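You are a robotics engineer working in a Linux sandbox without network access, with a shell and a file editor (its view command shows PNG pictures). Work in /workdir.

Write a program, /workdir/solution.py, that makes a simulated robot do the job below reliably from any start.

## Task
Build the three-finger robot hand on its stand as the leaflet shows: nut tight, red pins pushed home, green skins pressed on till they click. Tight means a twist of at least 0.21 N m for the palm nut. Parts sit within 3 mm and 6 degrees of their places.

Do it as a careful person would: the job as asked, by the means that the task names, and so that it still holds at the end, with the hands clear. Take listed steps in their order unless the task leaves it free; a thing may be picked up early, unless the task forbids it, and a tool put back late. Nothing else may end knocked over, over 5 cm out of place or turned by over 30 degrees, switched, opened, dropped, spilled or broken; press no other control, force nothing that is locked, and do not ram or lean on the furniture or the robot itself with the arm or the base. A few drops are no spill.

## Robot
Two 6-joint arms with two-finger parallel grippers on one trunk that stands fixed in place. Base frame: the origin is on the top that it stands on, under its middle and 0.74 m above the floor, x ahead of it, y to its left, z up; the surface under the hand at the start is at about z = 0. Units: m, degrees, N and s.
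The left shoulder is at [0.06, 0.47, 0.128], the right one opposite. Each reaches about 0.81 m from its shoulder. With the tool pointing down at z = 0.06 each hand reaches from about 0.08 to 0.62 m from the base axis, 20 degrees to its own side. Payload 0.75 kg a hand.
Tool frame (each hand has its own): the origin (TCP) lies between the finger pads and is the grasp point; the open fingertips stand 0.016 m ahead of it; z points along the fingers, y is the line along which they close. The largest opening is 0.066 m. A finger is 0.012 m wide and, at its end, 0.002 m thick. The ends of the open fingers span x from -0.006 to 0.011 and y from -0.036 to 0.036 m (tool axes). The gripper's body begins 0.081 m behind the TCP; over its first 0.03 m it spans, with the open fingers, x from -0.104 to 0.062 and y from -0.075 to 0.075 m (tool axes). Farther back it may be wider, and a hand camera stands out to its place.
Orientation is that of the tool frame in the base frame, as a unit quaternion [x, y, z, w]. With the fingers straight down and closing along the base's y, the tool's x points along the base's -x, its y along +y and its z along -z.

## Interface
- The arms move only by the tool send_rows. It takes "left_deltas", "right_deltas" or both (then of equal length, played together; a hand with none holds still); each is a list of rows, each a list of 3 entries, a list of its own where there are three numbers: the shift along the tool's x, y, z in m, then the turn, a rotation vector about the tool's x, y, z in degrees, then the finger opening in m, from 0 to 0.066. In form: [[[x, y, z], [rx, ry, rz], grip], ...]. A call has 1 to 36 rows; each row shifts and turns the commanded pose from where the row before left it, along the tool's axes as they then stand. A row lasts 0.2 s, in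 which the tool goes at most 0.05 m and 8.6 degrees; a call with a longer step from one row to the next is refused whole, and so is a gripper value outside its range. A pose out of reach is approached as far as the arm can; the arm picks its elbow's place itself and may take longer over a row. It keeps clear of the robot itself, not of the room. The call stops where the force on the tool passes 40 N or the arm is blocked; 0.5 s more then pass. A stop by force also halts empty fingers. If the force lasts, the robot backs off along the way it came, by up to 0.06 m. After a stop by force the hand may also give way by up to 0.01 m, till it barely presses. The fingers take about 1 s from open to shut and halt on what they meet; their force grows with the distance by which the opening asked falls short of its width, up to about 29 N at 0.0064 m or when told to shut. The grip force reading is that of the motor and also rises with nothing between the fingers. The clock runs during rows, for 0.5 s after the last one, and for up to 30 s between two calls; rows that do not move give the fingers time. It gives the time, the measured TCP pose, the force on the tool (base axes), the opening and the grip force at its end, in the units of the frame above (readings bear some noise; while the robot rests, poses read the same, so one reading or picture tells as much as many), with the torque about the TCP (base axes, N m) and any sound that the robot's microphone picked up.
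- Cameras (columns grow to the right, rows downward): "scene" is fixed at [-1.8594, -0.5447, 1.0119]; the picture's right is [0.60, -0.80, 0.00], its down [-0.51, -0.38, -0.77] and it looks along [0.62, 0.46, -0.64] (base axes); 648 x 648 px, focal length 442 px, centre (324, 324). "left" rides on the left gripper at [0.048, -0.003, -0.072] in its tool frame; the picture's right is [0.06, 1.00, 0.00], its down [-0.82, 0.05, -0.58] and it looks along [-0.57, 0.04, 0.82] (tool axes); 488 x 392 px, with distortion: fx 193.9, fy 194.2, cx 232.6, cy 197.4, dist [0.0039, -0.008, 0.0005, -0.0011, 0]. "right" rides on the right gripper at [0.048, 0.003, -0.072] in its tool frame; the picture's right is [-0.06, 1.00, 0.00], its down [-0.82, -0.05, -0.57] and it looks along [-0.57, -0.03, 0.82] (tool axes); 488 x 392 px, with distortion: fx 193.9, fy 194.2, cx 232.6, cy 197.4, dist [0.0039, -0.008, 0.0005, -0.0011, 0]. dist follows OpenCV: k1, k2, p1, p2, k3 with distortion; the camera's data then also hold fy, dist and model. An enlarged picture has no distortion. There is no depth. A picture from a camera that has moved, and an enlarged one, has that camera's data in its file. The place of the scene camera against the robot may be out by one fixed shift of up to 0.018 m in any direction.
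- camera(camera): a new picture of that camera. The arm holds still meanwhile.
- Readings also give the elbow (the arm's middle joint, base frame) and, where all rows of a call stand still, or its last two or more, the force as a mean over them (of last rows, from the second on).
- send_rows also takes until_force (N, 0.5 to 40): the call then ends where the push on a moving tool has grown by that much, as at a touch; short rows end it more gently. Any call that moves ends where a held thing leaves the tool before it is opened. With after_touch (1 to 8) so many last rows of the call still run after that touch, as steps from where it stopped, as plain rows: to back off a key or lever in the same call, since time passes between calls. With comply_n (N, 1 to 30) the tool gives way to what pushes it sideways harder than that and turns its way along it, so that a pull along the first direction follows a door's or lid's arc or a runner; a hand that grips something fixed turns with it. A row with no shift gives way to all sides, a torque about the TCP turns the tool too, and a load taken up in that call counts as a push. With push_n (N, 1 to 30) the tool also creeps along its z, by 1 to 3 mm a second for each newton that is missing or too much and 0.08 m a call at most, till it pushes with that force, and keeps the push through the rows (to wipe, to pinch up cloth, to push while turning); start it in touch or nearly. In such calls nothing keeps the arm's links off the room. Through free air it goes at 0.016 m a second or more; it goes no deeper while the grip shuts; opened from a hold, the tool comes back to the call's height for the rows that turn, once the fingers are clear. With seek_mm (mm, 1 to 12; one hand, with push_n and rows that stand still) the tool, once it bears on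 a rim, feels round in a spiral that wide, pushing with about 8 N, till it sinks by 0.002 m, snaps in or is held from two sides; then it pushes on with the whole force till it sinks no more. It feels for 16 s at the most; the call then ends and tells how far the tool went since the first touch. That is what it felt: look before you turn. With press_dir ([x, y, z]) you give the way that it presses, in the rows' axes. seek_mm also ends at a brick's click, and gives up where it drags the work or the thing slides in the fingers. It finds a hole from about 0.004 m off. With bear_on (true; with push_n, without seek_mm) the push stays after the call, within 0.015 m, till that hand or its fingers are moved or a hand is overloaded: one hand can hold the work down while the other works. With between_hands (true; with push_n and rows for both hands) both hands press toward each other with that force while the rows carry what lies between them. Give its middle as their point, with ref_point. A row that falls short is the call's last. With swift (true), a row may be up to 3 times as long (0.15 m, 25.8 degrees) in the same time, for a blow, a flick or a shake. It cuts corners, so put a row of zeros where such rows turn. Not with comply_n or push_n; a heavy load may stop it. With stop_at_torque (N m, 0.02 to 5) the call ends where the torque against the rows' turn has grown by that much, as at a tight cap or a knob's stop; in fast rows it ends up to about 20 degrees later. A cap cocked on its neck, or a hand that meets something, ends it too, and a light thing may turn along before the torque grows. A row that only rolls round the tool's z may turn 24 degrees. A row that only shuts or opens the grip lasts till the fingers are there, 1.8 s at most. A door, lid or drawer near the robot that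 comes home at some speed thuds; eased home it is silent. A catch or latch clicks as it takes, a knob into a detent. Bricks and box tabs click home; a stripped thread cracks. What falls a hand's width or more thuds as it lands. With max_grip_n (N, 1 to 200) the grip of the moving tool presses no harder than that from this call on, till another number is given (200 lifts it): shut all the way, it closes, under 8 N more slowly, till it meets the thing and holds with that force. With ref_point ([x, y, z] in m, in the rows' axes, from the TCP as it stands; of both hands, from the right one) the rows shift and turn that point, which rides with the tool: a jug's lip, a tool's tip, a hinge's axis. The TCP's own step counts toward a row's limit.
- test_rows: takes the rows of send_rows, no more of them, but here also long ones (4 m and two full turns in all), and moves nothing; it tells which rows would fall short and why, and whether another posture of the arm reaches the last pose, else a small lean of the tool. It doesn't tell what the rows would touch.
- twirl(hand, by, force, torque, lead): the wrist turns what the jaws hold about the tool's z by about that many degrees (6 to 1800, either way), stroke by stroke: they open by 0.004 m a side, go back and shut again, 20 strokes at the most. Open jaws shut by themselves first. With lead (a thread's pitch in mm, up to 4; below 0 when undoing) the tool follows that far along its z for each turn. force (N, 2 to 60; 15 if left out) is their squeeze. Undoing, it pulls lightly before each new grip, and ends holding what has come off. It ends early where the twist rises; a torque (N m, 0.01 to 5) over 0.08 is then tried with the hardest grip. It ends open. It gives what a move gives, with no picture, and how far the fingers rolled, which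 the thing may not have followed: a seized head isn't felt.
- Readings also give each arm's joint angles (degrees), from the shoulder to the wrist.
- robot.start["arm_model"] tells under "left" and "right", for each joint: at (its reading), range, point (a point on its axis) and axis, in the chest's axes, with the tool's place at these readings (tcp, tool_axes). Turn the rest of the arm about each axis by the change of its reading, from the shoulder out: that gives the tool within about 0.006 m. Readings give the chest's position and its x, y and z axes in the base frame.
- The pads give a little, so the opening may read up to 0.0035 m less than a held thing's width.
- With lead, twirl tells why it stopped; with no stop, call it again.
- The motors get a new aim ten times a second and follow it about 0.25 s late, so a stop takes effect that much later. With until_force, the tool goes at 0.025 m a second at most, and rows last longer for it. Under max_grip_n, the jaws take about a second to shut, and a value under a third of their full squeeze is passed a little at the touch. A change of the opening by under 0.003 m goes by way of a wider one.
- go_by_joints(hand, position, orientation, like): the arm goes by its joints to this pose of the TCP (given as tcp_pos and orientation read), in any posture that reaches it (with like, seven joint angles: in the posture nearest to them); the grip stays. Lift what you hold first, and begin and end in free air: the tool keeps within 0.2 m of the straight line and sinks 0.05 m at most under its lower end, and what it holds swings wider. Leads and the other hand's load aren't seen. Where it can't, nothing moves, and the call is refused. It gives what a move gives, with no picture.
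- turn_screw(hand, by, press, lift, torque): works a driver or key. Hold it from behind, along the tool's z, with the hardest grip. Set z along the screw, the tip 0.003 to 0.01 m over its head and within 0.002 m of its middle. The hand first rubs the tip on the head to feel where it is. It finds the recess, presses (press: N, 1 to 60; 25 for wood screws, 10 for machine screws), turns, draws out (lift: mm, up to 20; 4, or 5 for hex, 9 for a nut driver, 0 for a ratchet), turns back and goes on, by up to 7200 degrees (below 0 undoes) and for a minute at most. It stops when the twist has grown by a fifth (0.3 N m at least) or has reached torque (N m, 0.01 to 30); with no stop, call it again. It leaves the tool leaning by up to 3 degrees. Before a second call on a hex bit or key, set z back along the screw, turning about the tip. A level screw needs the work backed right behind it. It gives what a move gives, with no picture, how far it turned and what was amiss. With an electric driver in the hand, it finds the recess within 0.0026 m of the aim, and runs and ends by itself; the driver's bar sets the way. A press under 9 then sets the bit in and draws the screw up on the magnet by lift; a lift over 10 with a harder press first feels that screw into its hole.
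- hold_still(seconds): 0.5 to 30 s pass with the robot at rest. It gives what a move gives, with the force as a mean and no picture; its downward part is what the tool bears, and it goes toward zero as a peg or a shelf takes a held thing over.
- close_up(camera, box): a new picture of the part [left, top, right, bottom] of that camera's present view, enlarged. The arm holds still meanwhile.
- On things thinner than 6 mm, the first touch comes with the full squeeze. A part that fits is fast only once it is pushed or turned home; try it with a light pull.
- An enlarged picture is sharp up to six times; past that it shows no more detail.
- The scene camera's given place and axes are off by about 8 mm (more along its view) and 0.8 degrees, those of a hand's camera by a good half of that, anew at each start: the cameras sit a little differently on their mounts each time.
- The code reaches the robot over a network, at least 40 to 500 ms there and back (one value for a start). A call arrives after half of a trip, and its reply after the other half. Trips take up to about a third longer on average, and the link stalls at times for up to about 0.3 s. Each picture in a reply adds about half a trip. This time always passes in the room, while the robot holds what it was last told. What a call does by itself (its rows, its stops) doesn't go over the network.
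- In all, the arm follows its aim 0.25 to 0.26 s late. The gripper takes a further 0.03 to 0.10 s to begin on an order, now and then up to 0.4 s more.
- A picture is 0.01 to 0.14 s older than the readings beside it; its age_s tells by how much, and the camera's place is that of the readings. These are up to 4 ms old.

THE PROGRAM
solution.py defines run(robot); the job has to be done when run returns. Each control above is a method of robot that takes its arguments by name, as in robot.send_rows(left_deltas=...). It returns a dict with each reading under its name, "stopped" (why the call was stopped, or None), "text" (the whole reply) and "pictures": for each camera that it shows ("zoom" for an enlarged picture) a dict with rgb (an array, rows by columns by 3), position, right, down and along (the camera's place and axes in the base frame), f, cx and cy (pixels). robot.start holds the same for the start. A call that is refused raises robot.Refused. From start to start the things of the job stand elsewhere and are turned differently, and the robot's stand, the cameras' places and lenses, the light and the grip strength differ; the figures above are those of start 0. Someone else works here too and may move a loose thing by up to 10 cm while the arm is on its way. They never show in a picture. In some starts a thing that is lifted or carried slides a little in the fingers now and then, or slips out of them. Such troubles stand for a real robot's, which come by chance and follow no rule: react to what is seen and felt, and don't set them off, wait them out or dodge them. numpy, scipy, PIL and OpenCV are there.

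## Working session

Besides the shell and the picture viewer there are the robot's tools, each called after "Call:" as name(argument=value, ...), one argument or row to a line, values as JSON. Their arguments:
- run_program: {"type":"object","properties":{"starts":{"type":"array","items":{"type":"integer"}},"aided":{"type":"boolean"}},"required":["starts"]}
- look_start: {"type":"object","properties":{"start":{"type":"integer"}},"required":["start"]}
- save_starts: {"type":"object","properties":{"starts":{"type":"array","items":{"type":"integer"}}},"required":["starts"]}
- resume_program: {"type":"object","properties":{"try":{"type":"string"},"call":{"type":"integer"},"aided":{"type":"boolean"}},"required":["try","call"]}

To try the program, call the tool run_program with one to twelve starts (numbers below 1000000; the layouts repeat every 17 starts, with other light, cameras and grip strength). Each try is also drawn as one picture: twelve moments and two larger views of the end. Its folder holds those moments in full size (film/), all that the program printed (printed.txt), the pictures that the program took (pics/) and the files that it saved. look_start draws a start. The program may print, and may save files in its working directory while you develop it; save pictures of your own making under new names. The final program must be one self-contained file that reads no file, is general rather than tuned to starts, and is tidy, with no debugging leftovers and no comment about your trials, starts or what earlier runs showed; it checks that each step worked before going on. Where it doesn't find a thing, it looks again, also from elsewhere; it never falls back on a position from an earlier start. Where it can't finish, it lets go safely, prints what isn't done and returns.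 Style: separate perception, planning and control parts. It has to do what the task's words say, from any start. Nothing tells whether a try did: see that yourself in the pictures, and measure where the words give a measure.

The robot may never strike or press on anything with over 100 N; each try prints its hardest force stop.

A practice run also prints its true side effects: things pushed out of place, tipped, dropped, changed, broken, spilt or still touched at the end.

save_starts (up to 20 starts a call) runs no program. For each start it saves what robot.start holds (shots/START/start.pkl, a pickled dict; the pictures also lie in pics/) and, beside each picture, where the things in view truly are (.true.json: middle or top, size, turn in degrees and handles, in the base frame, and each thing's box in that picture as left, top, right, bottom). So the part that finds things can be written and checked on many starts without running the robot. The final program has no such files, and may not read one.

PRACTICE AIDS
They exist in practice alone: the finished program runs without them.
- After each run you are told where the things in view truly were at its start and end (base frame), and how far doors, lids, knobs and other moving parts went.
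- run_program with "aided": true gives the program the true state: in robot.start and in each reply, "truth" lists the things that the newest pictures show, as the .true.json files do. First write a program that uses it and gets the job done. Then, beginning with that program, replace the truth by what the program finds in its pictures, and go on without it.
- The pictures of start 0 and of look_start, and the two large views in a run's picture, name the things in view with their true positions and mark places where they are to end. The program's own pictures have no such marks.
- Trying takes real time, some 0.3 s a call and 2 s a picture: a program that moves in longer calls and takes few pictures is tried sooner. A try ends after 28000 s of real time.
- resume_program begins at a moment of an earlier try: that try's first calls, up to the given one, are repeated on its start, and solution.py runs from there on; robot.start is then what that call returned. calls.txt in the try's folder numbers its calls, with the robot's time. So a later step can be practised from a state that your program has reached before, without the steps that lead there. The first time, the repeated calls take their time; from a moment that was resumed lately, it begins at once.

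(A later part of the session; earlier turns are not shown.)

```bash
cd /workdir && wc -l src/* && cat dev/build.sh && cat src/a_geometry.py
```

```text
  264 src/a_geometry.py
  201 src/b_parts.py
  209 src/c_vision.py
  144 src/d_eye.py
  213 src/d_plan.py
  303 src/e_control.py
  487 src/f_job.py
 1821 total
#!/bin/bash
# build.sh [files...] [runs/X/ck_name_N.bin]
cd /workdir; cat src/*.py > solution.py
for f in "$@"; do
  case $f in
    *.bin) n=${f##*_}; echo "RESUME = (${n%.bin}, '$(base64 -w0 $f)')" >> solution.py;;
    *) cat $f >> solution.py;;
  esac
done
python3 -m py_compile solution.py && echo built
"""Builds the three-finger robot hand on its stand, in the order of the leaflet.

Lengths are in millimetres and angles in degrees, except where the robot is spoken to.
"""
from dataclasses import dataclass
from functools import cache, partial

import cv2
import numpy as np
from scipy.spatial import ConvexHull
from scipy.spatial.transform import Rotation


# ======================================================================================
# Geometry
# ======================================================================================

def frame(position=(0, 0, 0), turn=(0, 0, 0)):
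    """A pose from a position and a rotation vector in degrees."""
    pose = np.eye(4)
    pose[:3, :3] = cv2.Rodrigues(np.radians(np.asarray(turn, float)))[0]
    pose[:3, 3] = position
    return pose


def shift(x=0.0, y=0.0, z=0.0):
    return frame((x, y, z))


def spin(x=0.0, y=0.0, z=0.0):
    return frame(turn=(x, y, z))


def inverse(pose):
    back = np.eye(4)
    back[:3, :3] = pose[:3, :3].T
    back[:3, 3] = -pose[:3, :3].T @ pose[:3, 3]
    return back


def carry(pose, points):
    return np.asarray(points, float) @ pose[:3, :3].T + pose[:3, 3]


def turn_of(pose):
    return Rotation.from_matrix(pose[:3, :3]).as_rotvec(degrees=True)


def offset_of(pose):
    """Shift and rotation vector of a pose, as six numbers."""
    return np.r_[pose[:3, 3], turn_of(pose)]


def heading(pose):
    return np.degrees(np.arctan2(pose[1, 0], pose[0, 0]))


def lean(pose):
    return np.degrees(np.arccos(np.clip(pose[2, 2], -1, 1)))


def wrap(angle, period=360.0):
    return (angle + period / 2) % period - period / 2


def unit(vectors):
    vectors = np.asarray(vectors, float)
    return vectors / np.maximum(np.linalg.norm(vectors, axis=-1, keepdims=True), 1e-12)


def level_match(here, there):
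    """The level shift and turn that bring these points nearest to those."""
    one, other = (points[:, 0] + 1j * points[:, 1] for points in (here, there))
    turn = np.angle(np.vdot(one - one.mean(), other - other.mean()), deg=True)
    return shift(*there[:, :2].mean(0)) @ spin(z=turn) @ shift(*-here[:, :2].mean(0))


class Shape:
    """A rigid thing as the edges that it shows and the convex solids with which it hides others."""

    SPACING = 1.5

    def __init__(self, detail=12.0):
        self.detail = detail                    # the most pixels to a millimetre at which its edges look smooth
        self.creases = np.zeros((0, 4, 3))      # point, tangent and the normals of both faces
        self.fillets = np.zeros(0)              # the radius with which each crease is rounded
        self.rounds = np.zeros((0, 3, 3))       # point on the axis, axis, (radius, normal's radial and axial part)
        self.solids = []                        # (plane normals, plane offsets, centre, radius, windows)

    def add(self, other, pose=np.eye(4)):
        turn = pose[:3, :3]
        creases = other.creases @ turn.T
        creases[:, 0] += pose[:3, 3]
        rounds = other.rounds.copy()
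        rounds[:, 0], rounds[:, 1] = carry(pose, rounds[:, 0]), rounds[:, 1] @ turn.T
        self.creases = np.concatenate([self.creases, creases])
        self.fillets = np.concatenate([self.fillets, other.fillets])
        self.rounds = np.concatenate([self.rounds, rounds])
        for normals, offsets, centre, radius, windows in other.solids:
            normals, windows = normals @ turn.T, [(back @ inverse(pose), half) for back, half in windows]
            self.solids.append((normals, offsets + normals @ pose[:3, 3], carry(pose, centre), radius, windows))
        return self

    def bulk(self):
        """The same solids without any edges."""
        shape = Shape()
        shape.solids = self.solids
        return shape

    def surface(self):
        """Points along the creases and all over the round faces."""
        base, axis, radius = self.rounds[:, 0], self.rounds[:, 1], self.rounds[:, 2, :1]
        out = radius * unit(np.cross(axis, (1, 0.01, 0.001)))
        rings = [base + np.cos(angle) * out + np.sin(angle) * np.cross(axis, out) for angle in np.arange(8) * np.pi / 4]
        return np.concatenate([self.creases[:, 0]] + rings)

    def middle(self, pose):
        """A level frame in the middle of the shape when it has this pose."""
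        points = self.surface()
        return shift(*carry(pose, (points.min(0) + points.max(0)) / 2))

    def _crease(self, points, tangents, one, other, fillet):
        rows = np.stack(np.broadcast_arrays(points, tangents, one, other), axis=1)
        self.creases = np.concatenate([self.creases, rows])
        self.fillets = np.concatenate([self.fillets, np.full(len(rows), float(fillet))])

    def line(self, start, end, one, other, spacing=SPACING, fillet=0.0):
        start, end = np.asarray(start, float), np.asarray(end, float)
        length = np.linalg.norm(end - start)
        count = max(1, int(round((length - 1.5) / spacing)))
        margin = min(0.75 / length, 0.4)
        along = margin + (1 - 2 * margin) * (np.arange(count) + 0.5) / count
        self._crease(start + along[:, None] * (end - start), unit(end - start), unit(one), unit(other), fillet)
        return self

    def rim(self, length, width, z, spacing=SPACING):
        """A rectangular outline on a face that looks up."""
        corners = [(sx * length / 2, sy * width / 2, z) for sx, sy in ((1, 1), (-1, 1), (-1, -1), (1, -1))]
        for i in range(4):
            self.line(corners[i - 1], corners[i], (0, 0, 1), (0, 0, 1), spacing)
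        return self

    def ring(self, radius, z, one=(0, 1), other=(0, 1), spacing=SPACING, fillet=0.0):
        """A circle about z; the faces' normals are given by their radial and axial part."""
        count = max(20, int(2 * np.pi * radius / spacing))
        angle = (np.arange(count) + 0.5) * 2 * np.pi / count
        out = np.stack([np.cos(angle), np.sin(angle), 0 * angle], axis=1)
        up = np.array([0.0, 0.0, 1.0])
        faces = [out * face[0] + up * face[1] for face in (one, other)]
        self._crease(out * radius + up * z, np.cross(up, out), *faces, fillet)
        return self

    def box(self, length, width, bottom, top, spacing=SPACING, fillet=0.0):
        """A block whose upright edges may be rounded."""
        half = np.array([length, width, top - bottom]) / 2
        centre = np.array([0, 0, (bottom + top) / 2])
        axes = np.eye(3)
        for i in range(3):
            j, k = (i + 1) % 3, (i + 2) % 3
            for one in (axes[j], -axes[j]):
                for other in (axes[k], -axes[k]):
                    middle, reach = centre + (one + other) * half, axes[i] * (half - fillet * (i < 2))
                    self.line(middle - reach, middle + reach, one, other, spacing, fillet * (i == 2))
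        normals = np.vstack([axes, -axes])
        self.solids.append((normals, normals @ centre + np.tile(half, 2), centre, np.linalg.norm(half), []))
        return self

    def prism(self, outline, width):
        """The edges of an outline in x and z that is drawn out along y."""
        corners, side = np.insert(np.array(outline, float), 1, 0, axis=1), np.array([0, width / 2, 0])
        faces = np.cross(side, corners - np.roll(corners, 1, axis=0))
        for i, corner in enumerate(corners):
            self.line(corners[i - 1] - side, corners[i - 1] + side, faces[i - 1], faces[i])
            for y in (side, -side):
                self.line(corners[i - 1] + y, corner + y, faces[i], y)
        return self

    def hull(self, corners):
        """A solid round these corners that shows no edges of its own."""
        corners = np.asarray(corners, float)
        planes = np.unique(ConvexHull(corners).equations.round(6), axis=0)
        centre = corners.mean(0)
        self.solids.append((planes[:, :3], -planes[:, 3], centre, np.linalg.norm(corners - centre, axis=1).max(), []))
        return self

    def turned(self, profile, spacing=SPACING, fillet=0.0):
        """A convex body about z, from its (radius, z) corners, bottom to top."""
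        profile = np.array([(0, profile[0][1])] + list(profile) + [(0, profile[-1][1])], float)
        steps = np.diff(profile, axis=0)
        lengths = np.linalg.norm(steps, axis=1)
        faces = unit(np.stack([steps[:, 1], -steps[:, 0]], axis=1))
        angle = np.arange(16) * np.pi / 8
        normals, offsets = [(0, 0, -1), (0, 0, 1)], [-profile[0, 1], profile[-1, 1]]
        for i in range(1, len(steps)):
            if lengths[i] > 0 and lengths[i - 1] > 0 and faces[i] @ faces[i - 1] < 0.8:
                self.ring(*profile[i], faces[i - 1], faces[i], spacing, fillet)
            if i == len(steps) - 1:
                break
            count = max(1, int(round(lengths[i] / spacing)))
            for radius, z in profile[i] + steps[i] * ((np.arange(count) + 0.5) / count)[:, None]:
                row = [[(0, 0, z), (0, 0, 1), (radius, *faces[i])]]
                self.rounds = np.concatenate([self.rounds, row])
            normals += [(faces[i][0] * np.cos(a), faces[i][0] * np.sin(a), faces[i][1]) for a in angle]
            offsets += [faces[i] @ (profile[i] * (0.98, 1))] * len(angle)
        centre = np.array([0, 0, (profile[0, 1] + profile[-1, 1]) / 2])
        radius = np.linalg.norm(profile - (0, centre[2]), axis=1).max()
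        self.solids.append((np.array(normals, float), np.array(offsets), centre, radius, []))
        return self

    def window(self, pose, length, width, bottom, top):
        """A rectangular opening right through the solid that was added last."""
        self.solids[-1][4].append((inverse(pose), np.array([length, width]) / 2))
        return self.add(Shape().rim(length, width, bottom).rim(length, width, top), pose)

    def edges(self, eye):
        """Points and tangents of the creases and outlines that the eye sees."""
        corner, tangent, one, other = self.creases.transpose(1, 0, 2)
        sight = unit(eye - corner)
        faces = np.stack([(sight * one).sum(1), (sight * other).sum(1)])
        facing = faces.max(0) > 0.03
        grazing = unit(np.cross(tangent, sight))
        grazing *= np.sign((grazing * (one + other)).sum(1, keepdims=True))
        bulge = np.where(faces.min(0)[:, None] > 0.03, unit(one + other), grazing)
        rounded = corner + (bulge - one - other) * self.fillets[:, None]
        points, tangents = [rounded[facing]], [tangent[facing]]
        corners = [corner[facing]]
        base, axis, (radius, radial, axial) = self.rounds[:, 0], self.rounds[:, 1], self.rounds[:, 2].T
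        height = ((eye - base) * axis).sum(1)
        aside = eye - base - axis * height[:, None]
        cosine = (radius - axial * height / np.maximum(radial, 1e-6)) / np.maximum(np.linalg.norm(aside, axis=1), 1e-6)
        real = np.abs(cosine) < 1
        sine = np.sqrt(np.maximum(1 - cosine ** 2, 0))
        for side in (1, -1):
            out = unit(aside) * cosine[:, None] + np.cross(axis, unit(aside)) * (side * sine)[:, None]
            point = base + out * radius[:, None]
            points.append(point[real])
            corners.append(point[real])
            tangents.append(unit(np.cross(out * radial[:, None] + axis * axial[:, None], eye - point))[real])
        shown = ~self.hides(np.concatenate(corners), eye)
        return np.concatenate(points)[shown], np.concatenate(tangents)[shown]

    def clearance(self, points):
        """How far the nearest of the points stays from the solids, roughly."""
        return min((points @ normals.T - offsets).max(1).min() for normals, offsets, *_ in self.solids)

    def hides(self, points, eye, grown=-0.12):
        """Which of the points the solids hide from the eye."""
        hidden = np.zeros(len(points), bool)
        rays = eye - points
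        span = np.maximum((rays ** 2).sum(1), 1e-9)
        for normals, offsets, centre, radius, windows in self.solids:
            nearest = np.clip(((centre - points) * rays).sum(1) / span, 0, 1)
            miss = np.linalg.norm(points + rays * nearest[:, None] - centre, axis=1)
            near = np.flatnonzero((miss < radius + max(grown, 0)) & ~hidden)
            if len(near):
                room, rate = offsets + grown - points[near] @ normals.T, rays[near] @ normals.T
                reach = room / np.where(np.abs(rate) < 1e-9, 1e-9, rate)
                enter = np.where(rate <= -1e-9, reach, 0).max(1)
                leave = np.where(rate > -1e-9, reach, 1).min(1)
                hidden[near] = enter < leave
                for back, half in windows:
                    ends = carry(back, points[near] + rays[near] * np.clip([enter, leave], 0, 1)[..., None])
                    hidden[near] &= (np.abs(ends[..., :2]) > half - grown).any(axis=(0, 2))
        return hidden
```

```bash
cd /workdir && cat src/b_parts.py
```

```text
# ======================================================================================
# The parts, as measured. Each has its origin in the middle of the face that it comes to rest on.
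# ======================================================================================

def dome(radius, z):
    return [(radius * np.cos(a), z + radius * np.sin(a)) for a in np.radians([0, 6, 12, 18, 26, 35, 45, 60, 75, 85])]


def make_stand():
    shape = Shape().turned([(60, 36.1), (60, 50)], spacing=2).turned([(2.85, 50), (2.85, 82.1), (2, 83.2)])
    for k in range(3):
        shape.add(Shape().rim(31.1, 25.1, 50), spin(z=120 * k) @ shift(38))
    for k in range(4):
        shape.add(Shape().turned([(4.4, 14), (4.4, 18.8)]), spin(z=90 * k) @ shift(54.1, 54.1))
    return shape


def make_knuckle():
    half = [(15, 1), (15, 9.9), (10.95, 9.9), (10.95, 41)]
    shape = Shape().box(30, 23.8, 1, 9.9).box(21.9, 23.8, 9.9, 41).bulk().rim(12.3, 10.6, 41)
    shape.prism(half + [(-x, z) for x, z in reversed(half)], 23.8)
    for side in (90, -90):
        shape.add(Shape().ring(3.1, 11.9), shift(z=30.1) @ spin(x=side))
    return shape


def make_cover():
    shape = Shape().turned([(59.85, 0), (59.85, 5)], spacing=2)
    for k in range(3):
        shape.window(spin(z=120 * k) @ shift(38), 23.3, 25.35, 0, 5)
    return shape.turned([(14.8, 5), (14.8, 23)]).ring(3.55, 23)


def make_nut():
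    return Shape(detail=3.5).turned([(14.8, 1.8), (14.8, 13.9)]).ring(3.25, 13.9)


def make_link():
    shape = Shape().box(21.95, 19.95, 0, 45.7, fillet=1.05).ring(4.42, 45.7).box(11.5, 9.8, -21, 0)
    for side in (90, -90):
        for z in (8.25, 28.3):
            shape.add(Shape().ring(2.75, 10.25), shift(z=z) @ spin(x=side))
    return shape


def make_pin():
    head = Shape().turned([(5.65, 0), (6.52, 0.87), (6.52, 11.25), (5.72, 12.05)])
    return head.turned([(2, -24.8), (2.63, -23.8), (2.63, 0)])


def make_core():
    shape = Shape().turned([(3, -9), (4, -8), (4, 0)]).turned([(9.42, 0), (9.42, 8.8), (8.9, 9.6)])
    return shape.turned([(5.97, 9.6)] + dome(5.97, 21.3))


def make_skin():
    return Shape().turned([(9.4, 0)] + dome(9.4, 17.6))


def make_knuckle_kit():
    return Shape().box(220, 220, 0, 7, spacing=4)


def make_finger_kit():
    shape = Shape().box(200, 220, 0, 7, spacing=4)
    for x in (-62, 0, 62):
        shape.add(Shape().box(20.3, 18.4, 7, 29.6), shift(x, 80)).add(Shape().box(16.3, 16.3, 7, 17.6), shift(x, -32))
    return shape


def make_finger_outlines(gap):
    """The outlines of both fingertips as their camera sees them, in the tool's frame."""
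    shape, facing = Shape(), (0.5, 0, -1)
    for side in (1, -1):
        y = gap / 2
        shape.line((-2.35, side * (y + 0.1), 15), (-16, side * (y + 4), -24), facing, facing, 1.0)
        shape.line((-2, side * y, 16), (8, side * y, 16), facing, facing, 0.6)
        shape.line((7.8, side * (y + 2.4), 15), (13.1, side * (y + 13), -9), facing, facing, 1.0)
    return shape


def slab(xs, ys, zs):
    return [(x, y, z) for x in xs for y in ys for z in zs]


TIPS = 16.0     # from the tool's origin to the fingertips
PAD = 3.0       # the middle of a fingertip, along the tool's x
WEDGE = slab((-2, 8), (0, 2), [16]) + slab((-19.5, 22.5), (4.5, 26), [-38]) + slab((-27, 26), (6.5, 28), [-63])
LOBE = slab((20, 30), (5, 27), [-44]) + slab((20, 33), (6, 28), [-54]) + slab((20, 29), (6.5, 28), [-66])
BLOCKS = (slab((-17, 23), (-75, -40, 0, 40, 75), (-81, -105)), slab((45, 62), (-9, 9), (-70, -90)),
          slab((-60, -82, -104), (-32, 0, 32), (-100, -140)), slab((-28, 0, 28), (-28, 0, 28), (-105, -170, -230)))
BODY = np.concatenate(BLOCKS).astype(float)


@cache
def make_fingers(gap):
    """Both fingers as solids."""
    shape = Shape()
    for side in (1, -1):
        for corners in (WEDGE, LOBE):
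            shape.hull((np.array(corners) + (0, gap / 2, 0)) * (1, side, 1))
    return shape


def make_body():
    """The gripper's body and the wrist as solids."""
    shape = Shape()
    for corners in BLOCKS:
        shape.hull(corners)
    return shape


@cache
def finger_points(gap, upto=TIPS):
    """Points all through both fingers, up to this far along the tool."""
    corners = np.array(WEDGE) + (0, gap / 2, 0)
    one, other = np.triu_indices(len(corners), 1)
    points = np.concatenate([corners[one] + share * (corners[other] - corners[one]) for share in np.linspace(0, 1, 13)])
    points = np.concatenate([points[points[:, 2] <= upto], np.array(LOBE) + (0, gap / 2, 0)])
    return np.concatenate([points, points * (1, -1, 1)])


def make_surroundings():
    """The robot's own mast, which leans back from its foot, and the far part of the bench, where the leaflet stands."""
    shape = Shape().hull(slab((345, 600), (-330, 250), [0]) + slab((440, 600), (-330, 250), [270]))
    shape.turned([(60, 0), (60, 30), (48, 70), (36, 115)])
    return shape.add(Shape().turned([(22, 0), (22, 600)]), shift(-18, 0, 100) @ spin(y=-16.7))


@dataclass(eq=False)
class Kind:
    """What is known of one sort of part, in its own frame."""
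    name: str
    shape: Shape
    turns: tuple        # the turns about z that leave it alike; none for a round part
    width: float        # between the fingers
    tips: float         # where the fingertips grip it
    foot: float         # its lowest point
    top: float
    plunge: float       # the way from the first touch to its seat
    tilts: tuple        # the turns about x and y with which it can rest on a level face
    release: float = 9.0    # how far the fingers open to let go of it
    standoff: float = 9.0   # how far before the first touch the camera takes aim


KNUCKLE = Kind("knuckle", make_knuckle(), (0, 180), 23.8, 27, 0, 41, 10, ((0, 0), (90, 0), (0, 97)))
COVER = Kind("cover", make_cover(), (0, 120, 240), 29.6, 14.5, 0, 23, 31, ((0, 0),), release=5, standoff=5)
NUT = Kind("nut", make_nut(), (), 29.7, 5, 0, 14, 10, ((0, 0), (0, 90)))
LINK = Kind("link", make_link(), (0, 180), 19.8, 33, -21, 45.7, 21, ((0, 0), (90, 0), (0, 90)))
PIN = Kind("pin", make_pin(), (), 13.0, 0, -24.8, 12, 25, ((0, 90), (0, 81)))
CORE = Kind("core", make_core(), (), 18.8, 3.5, -9, 27.3, 9, ((0, 0), (0, 90), (0, 106)))
SKIN = Kind("skin", make_skin(), (), 18.8, 7, 0, 27, 17, ((0, 0), (0, 90)))


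@dataclass(eq=False)
class Part:
    """One part with its place in the kit and its seat on the stand."""
    kind: Kind
    slot: np.ndarray
    seat: np.ndarray
    onto: list              # the parts that it goes into or onto

    def __post_init__(self):
        self.state = "loose"    # then "held", "placed" and "built"; "lost" while it has to be searched for
        self.rest = self.slot   # where it was last known to be, in the kit's frame
        self.tool = None        # where the hand let go of it, in the stand's frame
        self.fast = False       # whether it was felt or heard to go home
        self.tried = []         # the grasps with which it has been taken


def leaflet():
    """The parts in the order of their assembly, for the knuckle kit and for the finger kit."""
    fingers = [(k - 1, spin(z=120 * k) @ shift(38)) for k in range(3)]
    knuckles = [Part(KNUCKLE, shift(66 * x, -62, 7), at @ shift(z=40), []) for x, at in fingers]
    cover = Part(COVER, shift(-38, 38.2, 7) @ spin(z=90), shift(z=50), knuckles)
    nut = Part(NUT, shift(68, 55, 7), shift(z=73), [])

    def three(kind, slot, seat, below):
        return [Part(kind, shift(62 * x) @ slot, at @ seat, [other]) for (x, at), other in zip(fingers, below)]

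    links = three(LINK, shift(0, 80, 29.7), shift(z=81), knuckles)
    pins = three(PIN, shift(0, 16, 13.75) @ spin(x=90), shift(0, 12.4, 69.9) @ spin(x=-90), knuckles)
    cores = three(CORE, shift(0, -32, 17.7), shift(z=127.2), links)
    skins = three(SKIN, shift(0, -76.1, 7.45), shift(z=137.2), cores)
    return knuckles + [cover, nut], links + pins + cores + skins


def restings(kind):
    """The poses in which a loose part can rest on a level face, with its middle over the origin."""
    poses = []
    for tilt in kind.tilts:
        pose = inverse(kind.shape.middle(spin(*tilt))) @ spin(*tilt)
        pose = shift(z=-carry(pose, kind.shape.surface())[:, 2].min()) @ pose
        period = 360 if any(tilt) else 360 // len(kind.turns) if kind.turns else 1
        poses += [spin(z=yaw) @ pose for yaw in range(0, period, 12)]
    return poses


STAND, GRIPPER, SURROUNDINGS = make_stand(), make_body(), make_surroundings()
```

```bash
cd /workdir && cat src/d_plan.py
```

```text
# ======================================================================================
# Planning: grasps and ways
# ======================================================================================

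PIN_SHORT = 8.0     # how far short of home a pin is let go, to be pushed the rest of the way
SPARE = 11.0        # how much wider than a part the fingers open to take it


def pointing_down(yaw, pitch=0.0):
    """The tool's turn when its camera faces this way and its fingers lean that far the same way."""
    return spin(z=yaw) @ spin(y=180 - pitch)


def raised(pose, height):
    return shift(z=height) @ pose


class Approach:
    """The straight way along which one point of the hand comes to its goal; the axis points back from there."""

    def __init__(self, tool, point, axis=(0, 0, 1)):
        self.tool, self.point, self.axis = tool, np.asarray(point, float), np.asarray(axis, float)

    def at(self, gap):
        return shift(*self.axis * gap) @ self.tool

    def miss(self, pose):
        """How far the point still has to go with the hand in this pose, and how far it is beside the way."""
        miss = carry(pose, self.point) - carry(self.tool, self.point)
        return miss @ self.axis, np.linalg.norm(np.cross(miss, self.axis))

    def aside(self, step):
        """One of the ways on a spiral round this one, turned a little as well."""
        goal, size = carry(self.tool, self.point), np.sqrt(step)
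        across = carry(frame(turn=137.5 * step * self.axis), unit(np.cross(self.axis, (1, 1, 1))))
        moved = frame(goal + 0.25 * size * across, 0.22 * size * np.sin(2 * step) * self.axis)
        return Approach(moved @ shift(*-goal) @ self.tool, self.point, self.axis)


class Clutter:
    """The things on the bench, of which the hand has to keep clear."""

    def __init__(self, shape):
        self.shape, self.points = shape, shape.surface()[::2]

    def room(self, tool, solids, points):
        return min(solids.clearance(carry(inverse(tool), self.points)), self.shape.clearance(carry(tool, points)))

    def body_cost(self, tool):
        """0 when the gripper's body is well clear with the tool in this pose, above 100 when it is not clear."""
        room = self.room(tool, GRIPPER, BODY)
        return 100.0 * (room < 4) + max(0, 16 - room) / 3

    def crowding(self, tool, gap):
        """The same for the whole hand, whose fingers may brush against something."""
        room = self.room(tool, make_fingers(round(gap)), slab((-2, 8), (-gap / 2, gap / 2), [TIPS]))
        return self.body_cost(tool) + 2 * max(0, 2 - room) + 8 * max(0, -1 - room)


def mast_room(tool):
    """How far the gripper's body stays from the mast and the leaflet."""
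    return SURROUNDINGS.clearance(carry(tool, BODY))


def base_room(arm, tool, gap):
    """How far the fingers stay from the base of their own arm."""
    points = carry(tool, finger_points(gap))
    return np.maximum(np.linalg.norm(points[:, :2] - arm.linkage.points[0, :2], axis=1) - 110, points[:, 2] - 88).min()


def route(start, goal, height, roll):
    """Positions of the tool, a row each, and the share of its turn: up, round the mast and down."""
    ends = np.array([start[:3, 3], goal[:3, 3]])
    radii, angles = np.linalg.norm(ends[:, :2], axis=1), np.arctan2(ends[:, 1], ends[:, 0])
    wide = roll > 30 or abs(angles[1] - angles[0]) > 0.6
    swing = np.maximum(radii, 165 if wide else 0)
    heights = np.maximum(ends[:, 2], height)
    stops = np.array([(radii[0], angles[0], ends[0, 2], 0), (radii[0], angles[0], heights[0], 0),
                      (swing[0], angles[0], heights[0], 0), (swing[1], angles[1], heights[1], 1),
                      (radii[1], angles[1], heights[1], 1), (radii[1], angles[1], ends[1, 2], 1)])
    rows = []
    for one, other in zip(stops, stops[1:]):
        change = np.abs(other - one)
        length = np.linalg.norm(change[:3] * (1, swing.max(), 1))
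        count = int(np.ceil(max(length / 22, change[3] * roll / 5.5) - 1e-6))
        shares = np.arange(1, count + 1) / max(count, 1)
        for radius, angle, z, share in one + (shares - np.sin(2 * np.pi * shares) / 20)[:, None] * (other - one):
            rows.append(((radius * np.cos(angle), radius * np.sin(angle), z), share))
    return rows or [(ends[1], 1.0)]


def strain(arm, tool, gap=40.0):
    """How awkward a pose of the tool is for the arm: 0 when easy, above 100 when it cannot be had."""
    joints = arm.calibration.joints_for(tool)
    if joints is None:
        return 1000.0
    room, stretch, mast = arm.linkage.room(joints), arm.linkage.stretch(joints), mast_room(tool)
    base = min(base_room(arm, pose, gap) for pose in (tool, arm.linkage.pose(joints)))
    bend, floor = joints[4], carry(tool, BODY)[:, 2].min()
    barred = room < 4 or stretch > 0.985 or mast < 3 or base < 1 or bend < 15 or floor < 14
    return (100.0 * barred + max(0, 20 - room) / 4 + max(0, stretch - 0.89) * 70 + max(0, 25 - mast) / 4
            + max(0, 10 - base) / 1.5 + max(0, 30 - bend) / 5 + max(0, 25 - floor) / 5)


def viewpoint(arm, target, distance, aside=0.0):
    """A pose from which the camera sees the target clear of the fingers."""
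    shoulder = arm.linkage.points[0]
    ahead = np.degrees(np.arctan2(*(target - shoulder)[1::-1]))
    poses = [(pitch / 10 + abs(turn) / 30, shift(*target) @ pointing_down(ahead + aside + turn, pitch) @ shift(-28, 0, 72 - distance))
             for pitch in (0, 10, 20, 30, 40) for turn in range(-100, 101, 25)]
    return min(poses, key=lambda entry: entry[0] + strain(arm, entry[1]))[1]


def has_toppled(kind, resting):
    return kind is not PIN and lean(resting) > 45


def grasps(kind, resting):
    """The ways to hold a part, as (cost, the tool's pose in the part's frame, the width between the fingers)."""
    if kind is PIN:
        head = inverse(resting) @ shift(*carry(resting, (0, 0, 7))) @ spin(z=heading(resting @ spin(y=90)))
        ways = ((0, 0, 18), (0.5, 0, 14), (2, 0, 10), (3, 180, -16), (3.5, 180, -12), (5, 180, -8))
        return [(cost + roll ** 2 / 120, head @ spin(x=roll) @ shift(z=abs(roll) / 20 - 3) @ pointing_down(yaw, pitch)
                 @ shift(-PAD, 0, -TIPS), kind.width) for roll in (0, 10, -10, 16, -16, 22, -22) for cost, yaw, pitch in ways]
    across, depth = 0.0 if kind is NUT else PAD, 0.0
    if has_toppled(kind, resting):      # the hand leans one way to take it, and the other way to stand it up
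        up, across, depth = np.degrees(np.arctan2(resting[2, 1], resting[2, 0])), PAD, 4.0
        up = 90 * round(up / 90) if kind.turns else up
        ways = [(abs(tilt - 40) / 10, up + 90 + 90 * sense, sense * (lean(resting) - tilt))
                for tilt in range(0, 60, 7) for sense in (1, -1)]
    elif kind is COVER:                 # with one window straight ahead, the camera sees through all three
        ways = [(abs(pitch) / 4 + yaw % 120 / 6, yaw, pitch) for yaw in range(0, 360, 60) for pitch in (0, 7, -7, 14, -14)]
    else:
        pitches = (0,) if kind is NUT else (0, 10, -10, 20, -20, 30)
        ways = [(abs(pitch) / 8, yaw, pitch) for yaw in range(0, 360, 90 if kind.turns else 30) for pitch in pitches]
    return [(cost, shift(z=kind.tips + depth) @ pointing_down(yaw, pitch) @ shift(-across, 0, depth - TIPS),
             21.85 if kind in (KNUCKLE, LINK) and yaw % 180 else kind.width) for cost, yaw, pitch in ways]


def seatings(kind, seat, held):
    """The poses in which a part that is held so may go onto its seat."""
    if kind is PIN:
        up, level = -held[2, :3], seat[2, :3]
        upright = np.degrees(np.arctan2(level[1], level[0]) - np.arctan2(up[1], up[0]))
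        return [seat @ spin(z=upright + turn) for turn in range(-40, 41, 5)]
    return [seat @ spin(z=turn) for turn in kind.turns or range(0, 360, 15)]


def hovering(kind, seat, skyline):
    """Where a part waits, clear of all that is built, before it goes onto its seat."""
    if kind is PIN:
        return raised(seat @ shift(z=kind.plunge + 9), 25)
    return raised(seat, max(skyline + 10 - seat[2, 3] - kind.foot, kind.plunge + 15))


def best_seating(arm, kind, seat, clutter, skyline, held):
    """Of those poses, the easiest for the arm, with its cost."""
    fingers = finger_points(kind.width + kind.release - 1, 4)

    def cost(pose):
        tool = pose @ inverse(held)
        reach = max(strain(arm, tool), strain(arm, hovering(kind, pose, skyline) @ inverse(held)))
        if reach >= 100:
            return reach
        room = clutter.shape.clearance(carry(pose @ shift(z=PIN_SHORT * (kind is PIN)) @ inverse(held), fingers))
        crowding = clutter.body_cost(tool) + 2 * max(0, (1 if kind is COVER else 5) - room)
        return reach + crowding + abs(wrap(heading(tool) - 180)) / 120 + (180 - lean(tool)) / 40

    return min(((cost(pose), pose) for pose in seatings(kind, seat, held)), key=lambda entry: entry[0])


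def best_setting_down(arm, kind, slot, clutter, held):
    """Of the poses in which a held part can be set down in its slot, the easiest for the arm, with its cost."""
    def cost(pose):
        tool = pose @ inverse(held)
        reach = max(strain(arm, raised(tool, height)) for height in (0, 45))
        return reach + clutter.crowding(tool, kind.width + kind.release) + abs(wrap(heading(tool) - 180)) / 120

    return min(((cost(pose), pose) for pose in seatings(kind, slot, held)), key=lambda entry: entry[0])


def choose_grasp(arm, part, resting, clutter, onward):
    """The grasp that suits the place where the part rests and, by the cost that onward gives, the next one."""
    options, best, least = [], None, 100
    for cost, grasp, width in grasps(part.kind, resting):
        tool = resting @ grasp
        cost += max(strain(arm, raised(tool, height), width + SPARE) for height in (0, 60))
        cost += clutter.crowding(tool, width + SPARE) + abs(wrap(heading(tool) - 180)) / 180
        cost += 3 * sum(np.abs(turn_of(inverse(other) @ grasp)).max() < 3 for other in part.tried)
        options.append((cost, grasp, width))
    for cost, grasp, width in sorted(options, key=lambda entry: entry[0]):
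        if cost < least:
            cost += onward(inverse(grasp))[0]
            if cost < least:
                best, least = (grasp, width), cost
    if best is None:
        raise Trouble("no grasp is within reach")
    return best


def stroke_ends(arm):
    """How far the hand can turn back and on about its own axis, clear of the mast and of the joint's ends."""
    def free(angle):
        return abs(arm.joints[5] + angle * arm.linkage.handedness) < 165 and mast_room(arm.pose @ spin(z=angle)) > 10

    back = on = 0
    while free(back - 5):
        back -= 5
    while free(on + 5):
        on += 5
    return back, on
```

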